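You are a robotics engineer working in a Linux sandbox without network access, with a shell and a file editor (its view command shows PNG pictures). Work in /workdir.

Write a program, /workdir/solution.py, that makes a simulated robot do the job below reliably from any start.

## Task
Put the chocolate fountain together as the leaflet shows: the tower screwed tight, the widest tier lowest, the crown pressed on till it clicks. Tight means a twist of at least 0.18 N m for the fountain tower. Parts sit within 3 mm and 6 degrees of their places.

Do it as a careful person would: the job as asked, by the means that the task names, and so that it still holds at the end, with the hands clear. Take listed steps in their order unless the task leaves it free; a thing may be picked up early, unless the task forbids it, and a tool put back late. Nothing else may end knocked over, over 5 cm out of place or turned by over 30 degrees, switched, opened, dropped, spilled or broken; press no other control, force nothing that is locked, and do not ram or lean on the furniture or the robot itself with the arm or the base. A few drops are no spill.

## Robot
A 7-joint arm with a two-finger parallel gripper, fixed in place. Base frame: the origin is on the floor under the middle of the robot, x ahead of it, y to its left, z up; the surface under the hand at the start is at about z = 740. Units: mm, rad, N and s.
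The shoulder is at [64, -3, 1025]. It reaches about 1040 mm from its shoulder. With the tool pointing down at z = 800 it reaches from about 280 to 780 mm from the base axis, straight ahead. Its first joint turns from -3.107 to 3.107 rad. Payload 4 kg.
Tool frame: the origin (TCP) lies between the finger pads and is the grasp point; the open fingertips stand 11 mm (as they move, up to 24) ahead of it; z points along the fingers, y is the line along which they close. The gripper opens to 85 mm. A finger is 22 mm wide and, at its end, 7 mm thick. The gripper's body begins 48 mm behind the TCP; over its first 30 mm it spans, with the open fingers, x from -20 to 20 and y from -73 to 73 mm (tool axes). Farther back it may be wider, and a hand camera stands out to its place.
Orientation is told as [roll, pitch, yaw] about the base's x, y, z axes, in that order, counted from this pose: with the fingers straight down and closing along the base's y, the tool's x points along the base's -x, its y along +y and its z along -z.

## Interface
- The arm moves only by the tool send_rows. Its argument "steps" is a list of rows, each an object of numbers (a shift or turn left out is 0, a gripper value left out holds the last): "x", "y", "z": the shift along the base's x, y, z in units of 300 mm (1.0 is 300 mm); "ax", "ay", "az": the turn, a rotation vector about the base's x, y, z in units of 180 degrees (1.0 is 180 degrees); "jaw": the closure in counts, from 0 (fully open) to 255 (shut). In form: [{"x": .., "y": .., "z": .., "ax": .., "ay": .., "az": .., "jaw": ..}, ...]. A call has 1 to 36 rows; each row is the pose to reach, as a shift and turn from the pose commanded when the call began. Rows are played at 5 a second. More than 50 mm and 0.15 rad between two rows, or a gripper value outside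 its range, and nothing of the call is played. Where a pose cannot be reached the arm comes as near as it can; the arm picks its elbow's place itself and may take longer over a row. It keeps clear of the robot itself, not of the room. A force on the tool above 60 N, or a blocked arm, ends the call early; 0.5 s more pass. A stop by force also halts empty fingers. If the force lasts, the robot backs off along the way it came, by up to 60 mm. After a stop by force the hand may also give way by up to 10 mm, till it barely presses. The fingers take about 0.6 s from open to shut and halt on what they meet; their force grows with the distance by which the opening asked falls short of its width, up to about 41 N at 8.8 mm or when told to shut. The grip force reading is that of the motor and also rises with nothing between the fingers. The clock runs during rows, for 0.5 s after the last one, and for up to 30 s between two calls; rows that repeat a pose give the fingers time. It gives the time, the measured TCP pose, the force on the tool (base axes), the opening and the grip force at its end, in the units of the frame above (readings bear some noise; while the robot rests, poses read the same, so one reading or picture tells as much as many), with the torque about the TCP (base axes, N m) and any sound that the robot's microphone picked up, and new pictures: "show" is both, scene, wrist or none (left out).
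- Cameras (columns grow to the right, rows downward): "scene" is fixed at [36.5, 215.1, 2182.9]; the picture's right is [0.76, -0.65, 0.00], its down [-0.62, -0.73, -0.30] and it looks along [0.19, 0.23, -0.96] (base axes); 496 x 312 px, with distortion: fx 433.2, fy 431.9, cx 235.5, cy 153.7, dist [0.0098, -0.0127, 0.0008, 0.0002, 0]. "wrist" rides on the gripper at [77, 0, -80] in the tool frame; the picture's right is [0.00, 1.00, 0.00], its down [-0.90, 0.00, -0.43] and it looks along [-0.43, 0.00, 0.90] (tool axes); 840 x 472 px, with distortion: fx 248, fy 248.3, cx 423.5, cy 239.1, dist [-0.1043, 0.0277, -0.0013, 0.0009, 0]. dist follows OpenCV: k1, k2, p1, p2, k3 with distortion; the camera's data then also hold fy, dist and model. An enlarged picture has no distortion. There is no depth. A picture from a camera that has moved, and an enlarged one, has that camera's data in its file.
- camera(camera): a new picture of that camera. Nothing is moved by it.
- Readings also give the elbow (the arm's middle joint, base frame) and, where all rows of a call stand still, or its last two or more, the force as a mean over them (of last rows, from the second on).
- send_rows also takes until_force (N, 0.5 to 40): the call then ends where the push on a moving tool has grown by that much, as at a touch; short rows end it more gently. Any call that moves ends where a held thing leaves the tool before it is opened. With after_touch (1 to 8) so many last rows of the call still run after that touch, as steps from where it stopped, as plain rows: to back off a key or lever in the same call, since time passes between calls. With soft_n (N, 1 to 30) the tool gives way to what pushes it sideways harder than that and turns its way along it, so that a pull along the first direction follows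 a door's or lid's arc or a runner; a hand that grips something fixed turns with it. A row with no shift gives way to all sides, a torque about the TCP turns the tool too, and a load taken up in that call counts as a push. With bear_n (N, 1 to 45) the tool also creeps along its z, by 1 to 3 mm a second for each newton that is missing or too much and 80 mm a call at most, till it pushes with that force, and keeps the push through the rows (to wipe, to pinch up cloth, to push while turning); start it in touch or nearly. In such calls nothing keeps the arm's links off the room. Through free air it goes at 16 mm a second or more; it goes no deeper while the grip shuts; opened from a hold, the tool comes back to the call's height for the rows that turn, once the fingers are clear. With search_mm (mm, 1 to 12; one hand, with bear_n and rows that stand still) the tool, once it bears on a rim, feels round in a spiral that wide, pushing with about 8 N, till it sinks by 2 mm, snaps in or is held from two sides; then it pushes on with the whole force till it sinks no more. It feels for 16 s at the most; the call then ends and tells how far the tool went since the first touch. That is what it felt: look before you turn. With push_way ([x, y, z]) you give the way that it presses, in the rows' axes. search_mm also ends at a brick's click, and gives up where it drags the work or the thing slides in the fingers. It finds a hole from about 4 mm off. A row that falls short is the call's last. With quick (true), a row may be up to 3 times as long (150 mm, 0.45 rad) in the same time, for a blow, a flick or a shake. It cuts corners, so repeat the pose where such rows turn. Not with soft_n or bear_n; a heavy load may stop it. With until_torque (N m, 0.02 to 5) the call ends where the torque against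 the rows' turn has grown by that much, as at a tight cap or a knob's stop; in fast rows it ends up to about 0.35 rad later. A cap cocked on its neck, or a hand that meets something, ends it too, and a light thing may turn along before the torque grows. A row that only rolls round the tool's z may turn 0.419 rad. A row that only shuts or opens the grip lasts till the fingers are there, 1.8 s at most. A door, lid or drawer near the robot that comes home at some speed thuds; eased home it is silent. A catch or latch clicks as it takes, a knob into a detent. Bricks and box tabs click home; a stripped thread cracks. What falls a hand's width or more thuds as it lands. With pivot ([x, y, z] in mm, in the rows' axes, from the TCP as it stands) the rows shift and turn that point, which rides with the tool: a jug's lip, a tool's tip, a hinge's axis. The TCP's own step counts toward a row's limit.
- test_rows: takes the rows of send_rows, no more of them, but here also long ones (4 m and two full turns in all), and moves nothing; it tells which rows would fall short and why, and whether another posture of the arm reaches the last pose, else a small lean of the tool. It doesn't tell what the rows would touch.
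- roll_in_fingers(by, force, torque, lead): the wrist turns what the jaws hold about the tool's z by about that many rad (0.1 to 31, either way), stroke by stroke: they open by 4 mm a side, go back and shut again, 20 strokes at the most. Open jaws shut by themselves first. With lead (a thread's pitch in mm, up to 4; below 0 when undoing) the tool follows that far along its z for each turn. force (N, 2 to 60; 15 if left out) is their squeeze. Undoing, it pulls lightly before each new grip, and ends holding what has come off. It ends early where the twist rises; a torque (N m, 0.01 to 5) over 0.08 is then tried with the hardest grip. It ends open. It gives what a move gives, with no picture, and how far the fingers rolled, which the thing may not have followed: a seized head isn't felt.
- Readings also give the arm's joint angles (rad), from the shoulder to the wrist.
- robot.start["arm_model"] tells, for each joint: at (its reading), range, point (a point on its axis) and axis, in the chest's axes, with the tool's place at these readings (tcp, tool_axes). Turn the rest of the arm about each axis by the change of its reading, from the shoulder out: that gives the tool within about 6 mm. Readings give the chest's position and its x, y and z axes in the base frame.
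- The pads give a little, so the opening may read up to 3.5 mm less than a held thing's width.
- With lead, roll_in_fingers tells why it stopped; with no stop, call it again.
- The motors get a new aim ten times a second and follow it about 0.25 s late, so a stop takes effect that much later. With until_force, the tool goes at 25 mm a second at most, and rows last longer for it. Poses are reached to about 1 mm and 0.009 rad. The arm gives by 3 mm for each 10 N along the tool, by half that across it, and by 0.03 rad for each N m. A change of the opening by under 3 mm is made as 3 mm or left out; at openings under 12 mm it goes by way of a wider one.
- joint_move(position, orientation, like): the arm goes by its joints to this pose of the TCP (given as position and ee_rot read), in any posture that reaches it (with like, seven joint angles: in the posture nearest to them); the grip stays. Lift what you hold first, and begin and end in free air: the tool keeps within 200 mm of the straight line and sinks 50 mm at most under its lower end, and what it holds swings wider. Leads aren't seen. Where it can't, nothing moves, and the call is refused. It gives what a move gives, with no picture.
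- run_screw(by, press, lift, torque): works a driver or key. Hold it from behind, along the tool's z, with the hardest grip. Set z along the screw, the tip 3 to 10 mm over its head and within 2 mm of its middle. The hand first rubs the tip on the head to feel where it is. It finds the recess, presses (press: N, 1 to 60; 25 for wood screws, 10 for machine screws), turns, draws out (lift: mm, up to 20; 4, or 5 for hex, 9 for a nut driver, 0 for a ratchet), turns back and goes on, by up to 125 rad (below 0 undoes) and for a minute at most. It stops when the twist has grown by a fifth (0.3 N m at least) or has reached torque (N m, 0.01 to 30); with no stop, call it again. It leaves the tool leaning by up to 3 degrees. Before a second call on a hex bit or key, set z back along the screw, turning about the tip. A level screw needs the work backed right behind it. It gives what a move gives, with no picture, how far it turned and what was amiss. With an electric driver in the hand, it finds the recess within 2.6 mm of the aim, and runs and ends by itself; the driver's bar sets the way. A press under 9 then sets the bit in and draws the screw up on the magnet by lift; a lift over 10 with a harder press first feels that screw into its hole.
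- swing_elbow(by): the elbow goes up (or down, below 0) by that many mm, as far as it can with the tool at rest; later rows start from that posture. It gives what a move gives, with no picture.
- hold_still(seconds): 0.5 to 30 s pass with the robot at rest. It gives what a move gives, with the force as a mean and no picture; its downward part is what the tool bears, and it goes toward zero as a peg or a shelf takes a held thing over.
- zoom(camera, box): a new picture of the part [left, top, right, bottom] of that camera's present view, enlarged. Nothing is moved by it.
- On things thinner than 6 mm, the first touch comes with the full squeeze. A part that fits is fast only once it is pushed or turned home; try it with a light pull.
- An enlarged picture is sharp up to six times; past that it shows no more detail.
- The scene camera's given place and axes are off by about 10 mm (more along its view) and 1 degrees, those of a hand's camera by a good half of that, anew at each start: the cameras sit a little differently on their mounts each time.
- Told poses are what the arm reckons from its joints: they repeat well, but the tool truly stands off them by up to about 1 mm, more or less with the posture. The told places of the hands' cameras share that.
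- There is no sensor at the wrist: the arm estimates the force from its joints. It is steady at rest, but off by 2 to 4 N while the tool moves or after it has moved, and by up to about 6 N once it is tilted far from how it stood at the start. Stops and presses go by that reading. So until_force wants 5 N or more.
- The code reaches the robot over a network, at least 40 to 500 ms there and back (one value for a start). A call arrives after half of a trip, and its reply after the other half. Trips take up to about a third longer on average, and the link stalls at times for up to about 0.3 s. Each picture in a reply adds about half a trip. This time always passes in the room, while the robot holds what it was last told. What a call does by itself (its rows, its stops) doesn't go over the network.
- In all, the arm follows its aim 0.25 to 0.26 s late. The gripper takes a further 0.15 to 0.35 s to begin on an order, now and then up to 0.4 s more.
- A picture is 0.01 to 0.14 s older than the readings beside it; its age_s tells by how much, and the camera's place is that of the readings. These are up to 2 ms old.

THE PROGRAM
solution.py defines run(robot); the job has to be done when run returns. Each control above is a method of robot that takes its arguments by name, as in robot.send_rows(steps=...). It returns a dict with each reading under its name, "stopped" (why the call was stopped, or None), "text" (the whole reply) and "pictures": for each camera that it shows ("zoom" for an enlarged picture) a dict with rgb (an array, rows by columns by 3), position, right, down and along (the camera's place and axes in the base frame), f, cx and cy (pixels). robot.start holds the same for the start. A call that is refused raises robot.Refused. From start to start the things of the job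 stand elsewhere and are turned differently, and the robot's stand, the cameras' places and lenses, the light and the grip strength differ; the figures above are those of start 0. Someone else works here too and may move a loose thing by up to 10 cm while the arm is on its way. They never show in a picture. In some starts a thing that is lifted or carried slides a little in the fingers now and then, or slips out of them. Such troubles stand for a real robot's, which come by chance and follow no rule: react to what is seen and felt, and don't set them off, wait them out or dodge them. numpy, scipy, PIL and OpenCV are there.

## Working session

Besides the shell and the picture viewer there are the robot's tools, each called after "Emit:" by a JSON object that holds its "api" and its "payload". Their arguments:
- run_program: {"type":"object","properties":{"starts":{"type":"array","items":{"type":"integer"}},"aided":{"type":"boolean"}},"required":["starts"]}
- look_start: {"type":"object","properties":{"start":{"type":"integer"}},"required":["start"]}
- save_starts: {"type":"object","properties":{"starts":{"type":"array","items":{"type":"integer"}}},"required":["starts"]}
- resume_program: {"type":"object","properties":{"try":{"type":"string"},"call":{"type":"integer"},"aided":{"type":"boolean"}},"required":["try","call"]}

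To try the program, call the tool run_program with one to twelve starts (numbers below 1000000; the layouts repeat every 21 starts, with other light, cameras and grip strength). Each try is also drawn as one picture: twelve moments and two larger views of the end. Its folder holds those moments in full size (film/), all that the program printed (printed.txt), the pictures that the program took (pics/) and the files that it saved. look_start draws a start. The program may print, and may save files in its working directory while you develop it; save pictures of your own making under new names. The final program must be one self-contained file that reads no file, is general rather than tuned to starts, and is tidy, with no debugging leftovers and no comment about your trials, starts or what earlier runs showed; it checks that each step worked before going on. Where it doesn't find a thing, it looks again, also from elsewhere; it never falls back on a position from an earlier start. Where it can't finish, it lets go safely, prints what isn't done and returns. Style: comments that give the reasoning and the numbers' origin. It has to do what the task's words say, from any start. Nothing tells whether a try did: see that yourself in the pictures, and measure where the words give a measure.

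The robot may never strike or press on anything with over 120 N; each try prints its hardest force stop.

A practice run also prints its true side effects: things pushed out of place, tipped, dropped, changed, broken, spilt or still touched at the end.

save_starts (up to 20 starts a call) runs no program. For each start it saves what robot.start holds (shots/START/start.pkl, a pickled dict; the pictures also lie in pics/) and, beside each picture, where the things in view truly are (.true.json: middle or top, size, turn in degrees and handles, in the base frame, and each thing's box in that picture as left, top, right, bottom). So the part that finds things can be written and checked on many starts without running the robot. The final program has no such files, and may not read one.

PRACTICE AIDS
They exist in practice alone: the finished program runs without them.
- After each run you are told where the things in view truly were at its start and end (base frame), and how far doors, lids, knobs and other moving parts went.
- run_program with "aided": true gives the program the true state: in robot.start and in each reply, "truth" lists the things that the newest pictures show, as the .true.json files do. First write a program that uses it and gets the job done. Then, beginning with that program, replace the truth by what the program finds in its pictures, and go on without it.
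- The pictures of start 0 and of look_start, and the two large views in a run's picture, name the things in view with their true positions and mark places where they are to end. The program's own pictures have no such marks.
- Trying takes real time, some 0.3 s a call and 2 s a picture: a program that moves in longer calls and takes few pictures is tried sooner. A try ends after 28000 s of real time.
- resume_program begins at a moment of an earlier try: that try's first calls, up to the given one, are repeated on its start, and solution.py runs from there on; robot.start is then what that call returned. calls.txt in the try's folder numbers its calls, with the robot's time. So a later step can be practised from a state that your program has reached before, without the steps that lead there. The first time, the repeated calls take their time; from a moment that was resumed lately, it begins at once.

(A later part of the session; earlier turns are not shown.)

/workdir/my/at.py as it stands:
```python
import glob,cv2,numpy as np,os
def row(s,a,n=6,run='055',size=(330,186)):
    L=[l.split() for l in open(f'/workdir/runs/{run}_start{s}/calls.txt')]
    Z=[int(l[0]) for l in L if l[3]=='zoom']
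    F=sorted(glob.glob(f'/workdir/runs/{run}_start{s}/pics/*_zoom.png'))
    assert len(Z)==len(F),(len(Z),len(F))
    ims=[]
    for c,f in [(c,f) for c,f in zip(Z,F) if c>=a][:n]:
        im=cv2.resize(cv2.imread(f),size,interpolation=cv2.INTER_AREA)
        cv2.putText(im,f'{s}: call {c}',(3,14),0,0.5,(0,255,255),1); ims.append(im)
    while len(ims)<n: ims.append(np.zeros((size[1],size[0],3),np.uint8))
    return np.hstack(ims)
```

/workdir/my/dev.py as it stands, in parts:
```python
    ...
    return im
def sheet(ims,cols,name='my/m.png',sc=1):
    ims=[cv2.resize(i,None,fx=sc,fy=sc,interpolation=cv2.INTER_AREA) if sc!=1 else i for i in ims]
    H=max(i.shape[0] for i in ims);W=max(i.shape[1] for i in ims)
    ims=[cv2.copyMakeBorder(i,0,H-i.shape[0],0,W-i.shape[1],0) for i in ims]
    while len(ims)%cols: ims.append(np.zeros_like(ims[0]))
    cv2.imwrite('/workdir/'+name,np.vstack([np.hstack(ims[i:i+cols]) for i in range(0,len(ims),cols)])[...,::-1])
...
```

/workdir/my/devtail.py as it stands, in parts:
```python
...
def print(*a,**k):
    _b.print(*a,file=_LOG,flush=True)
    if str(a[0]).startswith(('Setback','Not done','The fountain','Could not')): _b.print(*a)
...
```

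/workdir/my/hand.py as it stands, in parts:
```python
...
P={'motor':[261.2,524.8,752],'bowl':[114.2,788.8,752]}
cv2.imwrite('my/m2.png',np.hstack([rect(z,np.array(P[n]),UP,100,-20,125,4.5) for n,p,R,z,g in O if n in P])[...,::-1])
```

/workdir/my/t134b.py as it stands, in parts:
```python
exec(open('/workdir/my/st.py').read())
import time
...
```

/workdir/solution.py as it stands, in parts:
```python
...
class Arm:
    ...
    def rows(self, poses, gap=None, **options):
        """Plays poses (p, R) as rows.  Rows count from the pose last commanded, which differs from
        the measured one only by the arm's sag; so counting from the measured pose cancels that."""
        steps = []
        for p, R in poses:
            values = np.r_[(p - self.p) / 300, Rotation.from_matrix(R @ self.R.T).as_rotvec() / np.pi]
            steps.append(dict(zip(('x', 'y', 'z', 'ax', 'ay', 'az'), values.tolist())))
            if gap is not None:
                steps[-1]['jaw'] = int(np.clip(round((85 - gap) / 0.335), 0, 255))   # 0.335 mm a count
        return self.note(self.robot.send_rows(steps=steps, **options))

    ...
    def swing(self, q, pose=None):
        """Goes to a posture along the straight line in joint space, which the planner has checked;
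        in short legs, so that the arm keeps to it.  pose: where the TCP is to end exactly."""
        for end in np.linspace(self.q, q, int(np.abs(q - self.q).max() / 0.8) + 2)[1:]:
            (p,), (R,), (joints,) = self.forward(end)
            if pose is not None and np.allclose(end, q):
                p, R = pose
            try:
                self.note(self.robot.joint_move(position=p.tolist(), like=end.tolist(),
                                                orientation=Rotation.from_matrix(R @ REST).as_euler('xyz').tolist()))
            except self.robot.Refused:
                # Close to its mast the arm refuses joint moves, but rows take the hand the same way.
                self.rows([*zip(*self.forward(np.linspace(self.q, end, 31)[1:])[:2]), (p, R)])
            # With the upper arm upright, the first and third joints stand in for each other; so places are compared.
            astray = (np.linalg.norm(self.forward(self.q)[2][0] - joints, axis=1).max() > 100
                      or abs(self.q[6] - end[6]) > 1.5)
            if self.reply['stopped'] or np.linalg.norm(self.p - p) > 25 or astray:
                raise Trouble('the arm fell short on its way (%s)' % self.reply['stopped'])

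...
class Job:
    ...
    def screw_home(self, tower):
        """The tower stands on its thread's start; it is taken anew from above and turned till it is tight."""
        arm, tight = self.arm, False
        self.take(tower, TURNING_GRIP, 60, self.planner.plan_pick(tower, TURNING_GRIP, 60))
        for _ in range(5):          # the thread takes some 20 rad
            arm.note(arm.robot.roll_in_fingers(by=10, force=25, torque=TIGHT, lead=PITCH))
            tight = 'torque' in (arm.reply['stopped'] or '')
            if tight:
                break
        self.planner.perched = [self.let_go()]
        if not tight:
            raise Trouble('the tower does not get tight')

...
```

```bash
cd /workdir && python3 - <<'E'
import sys; sys.path.insert(0,'/workdir/my')
from at import *
A=[('055',s) for s in [136,137,138,139,140,141,142,143,144,145,146,155]]
B=[('056',s) for s in [147,148,149,150,151,152,153,154,156,176,4321,98765]]
ims=[]
for r,s in B:
    a=cv2.resize(cv2.imread(sorted(glob.glob(f'runs/{r}_start{s}/film/*.png'))[-1]),(480,300),interpolation=cv2.INTER_AREA)
    cv2.putText(a,str(s),(3,20),0,0.7,(0,255,255),2); ims.append(a)
cv2.imwrite('my/m.png',np.vstack([np.hstack(ims[i:i+4]) for i in range(0,12,4)]))
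ims=[]
for r,s in A+B:
    L=[l.split() for l in open(f'runs/{r}_start{s}/calls.txt')]
    last=max(int(l[0]) for l in L if l[3]=='roll_in_fingers')
    ims.append(row(s,last,1,r))
R=[np.hstack(ims[i:i+6]) for i in range(0,24,6)]
for s in (149,154):
    L=[l.split() for l in open(f'runs/056_start{s}/calls.txt')]
    t=''.join({'joint_move':'J','zoom':'z','send_rows':'.'}.get(l[3],'R') for l in L)
    import re
    m=[x.start() for x in re.finditer(r'z\.\.\.zJ+\.\.J',t)]
    print(s,m)
    R+= [row(s,k,6,'056') for k in m]
cv2.imwrite('my/m2.png',np.vstack(R))
E
cmp solution.py runs/056_start147/solution.py && cmp solution.py runs/055_start136/solution.py && echo same; cp solution.py my/solution_24of24.py
```

```text
149 [160]
154 [413]
same
```

View /workdir/my/m.png

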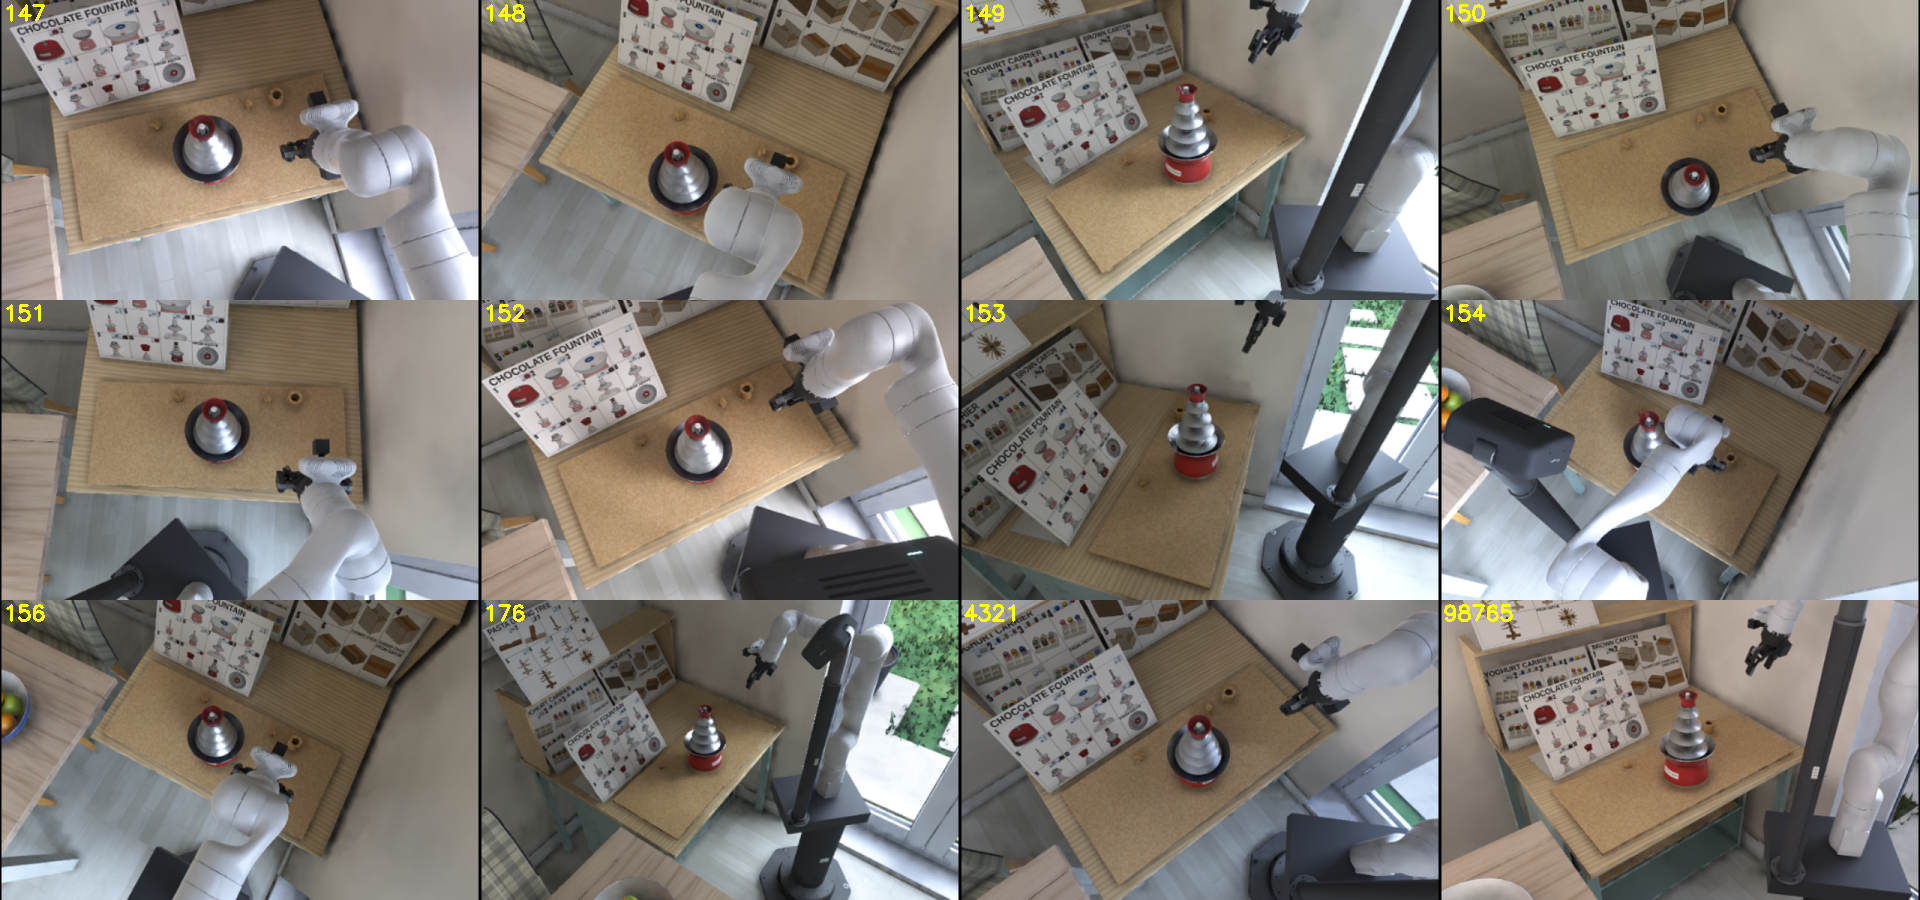

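View /workdir/my/m2.png

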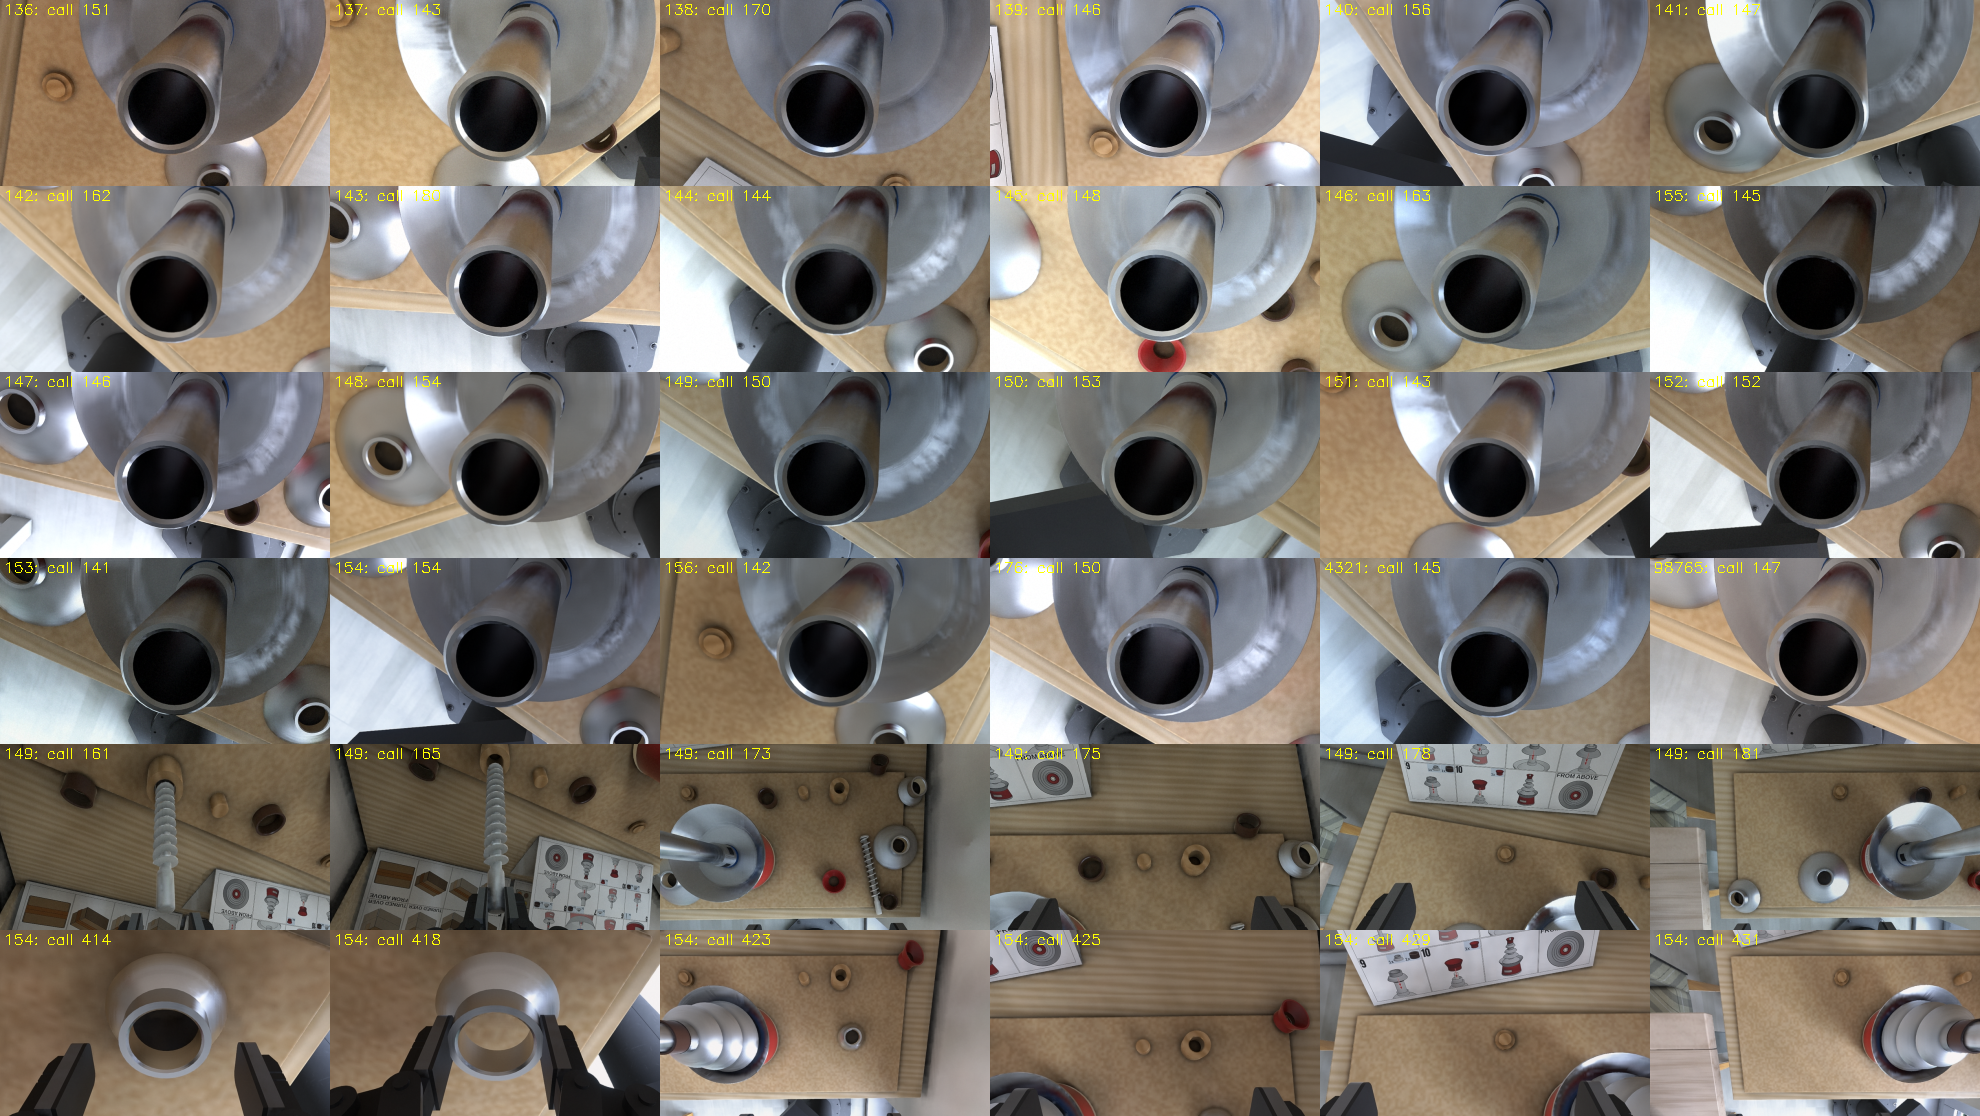

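```bash
cd /workdir && python3 - <<'E'
import sys; sys.path.insert(0,'/workdir/my')
from at import *
A=[('055',s) for s in [136,137,138,139,140,141,142,143,144,145,146,155]]+[('056',s) for s in [147,148,149,150,151,152,153,154,156,176,4321,98765]]
ims=[]
for r,s in A:
    L=[l.split() for l in open(f'runs/{r}_start{s}/calls.txt')]
    last=max(int(l[0]) for l in L if l[3]=='roll_in_fingers')
    im=row(s,last,1,r,(840,472))[0:170,420:660].copy()
    cv2.putText(im,str(s),(3,160),0,0.6,(0,255,255),2); ims.append(im)
cv2.imwrite('my/m.png',np.vstack([np.hstack(ims[i:i+6]) for i in range(0,24,6)]))
E
cmp solution.py runs/056_start98765/solution.py && echo unchanged
```

```text
unchanged
```

View /workdir/my/m.png

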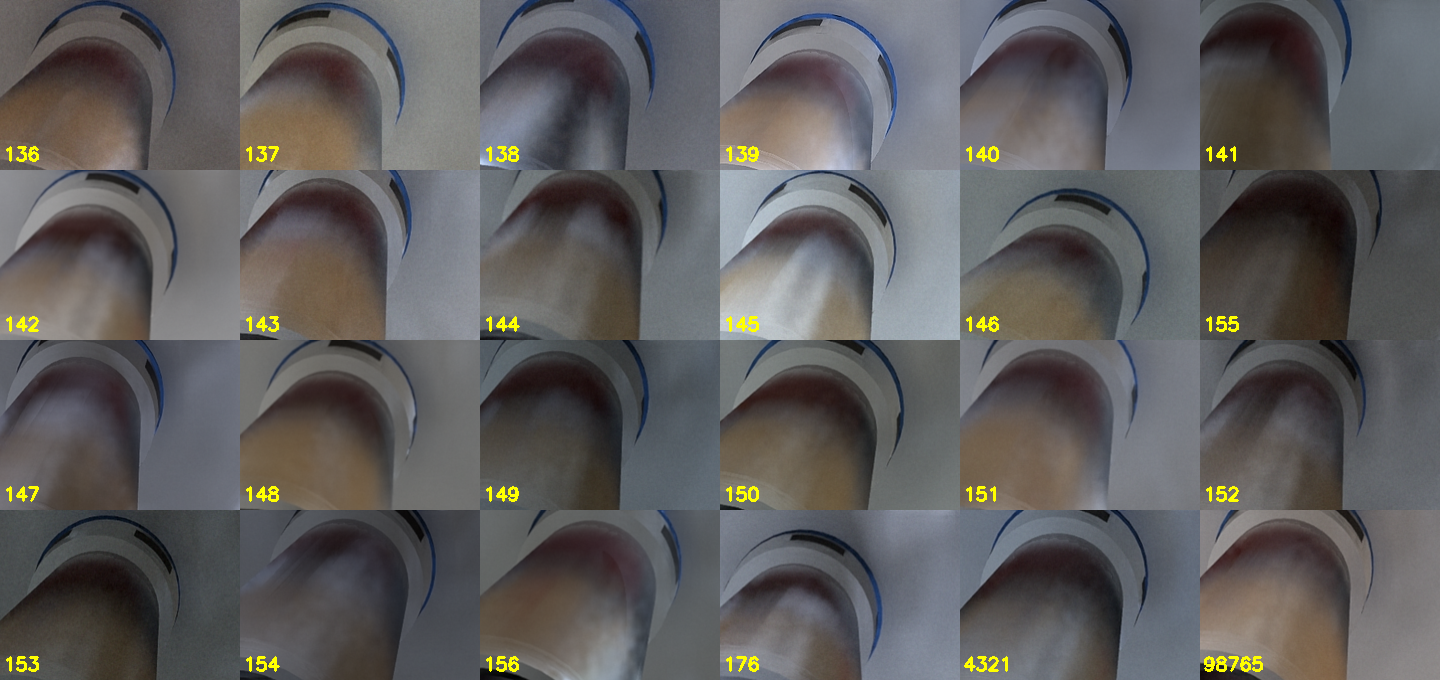

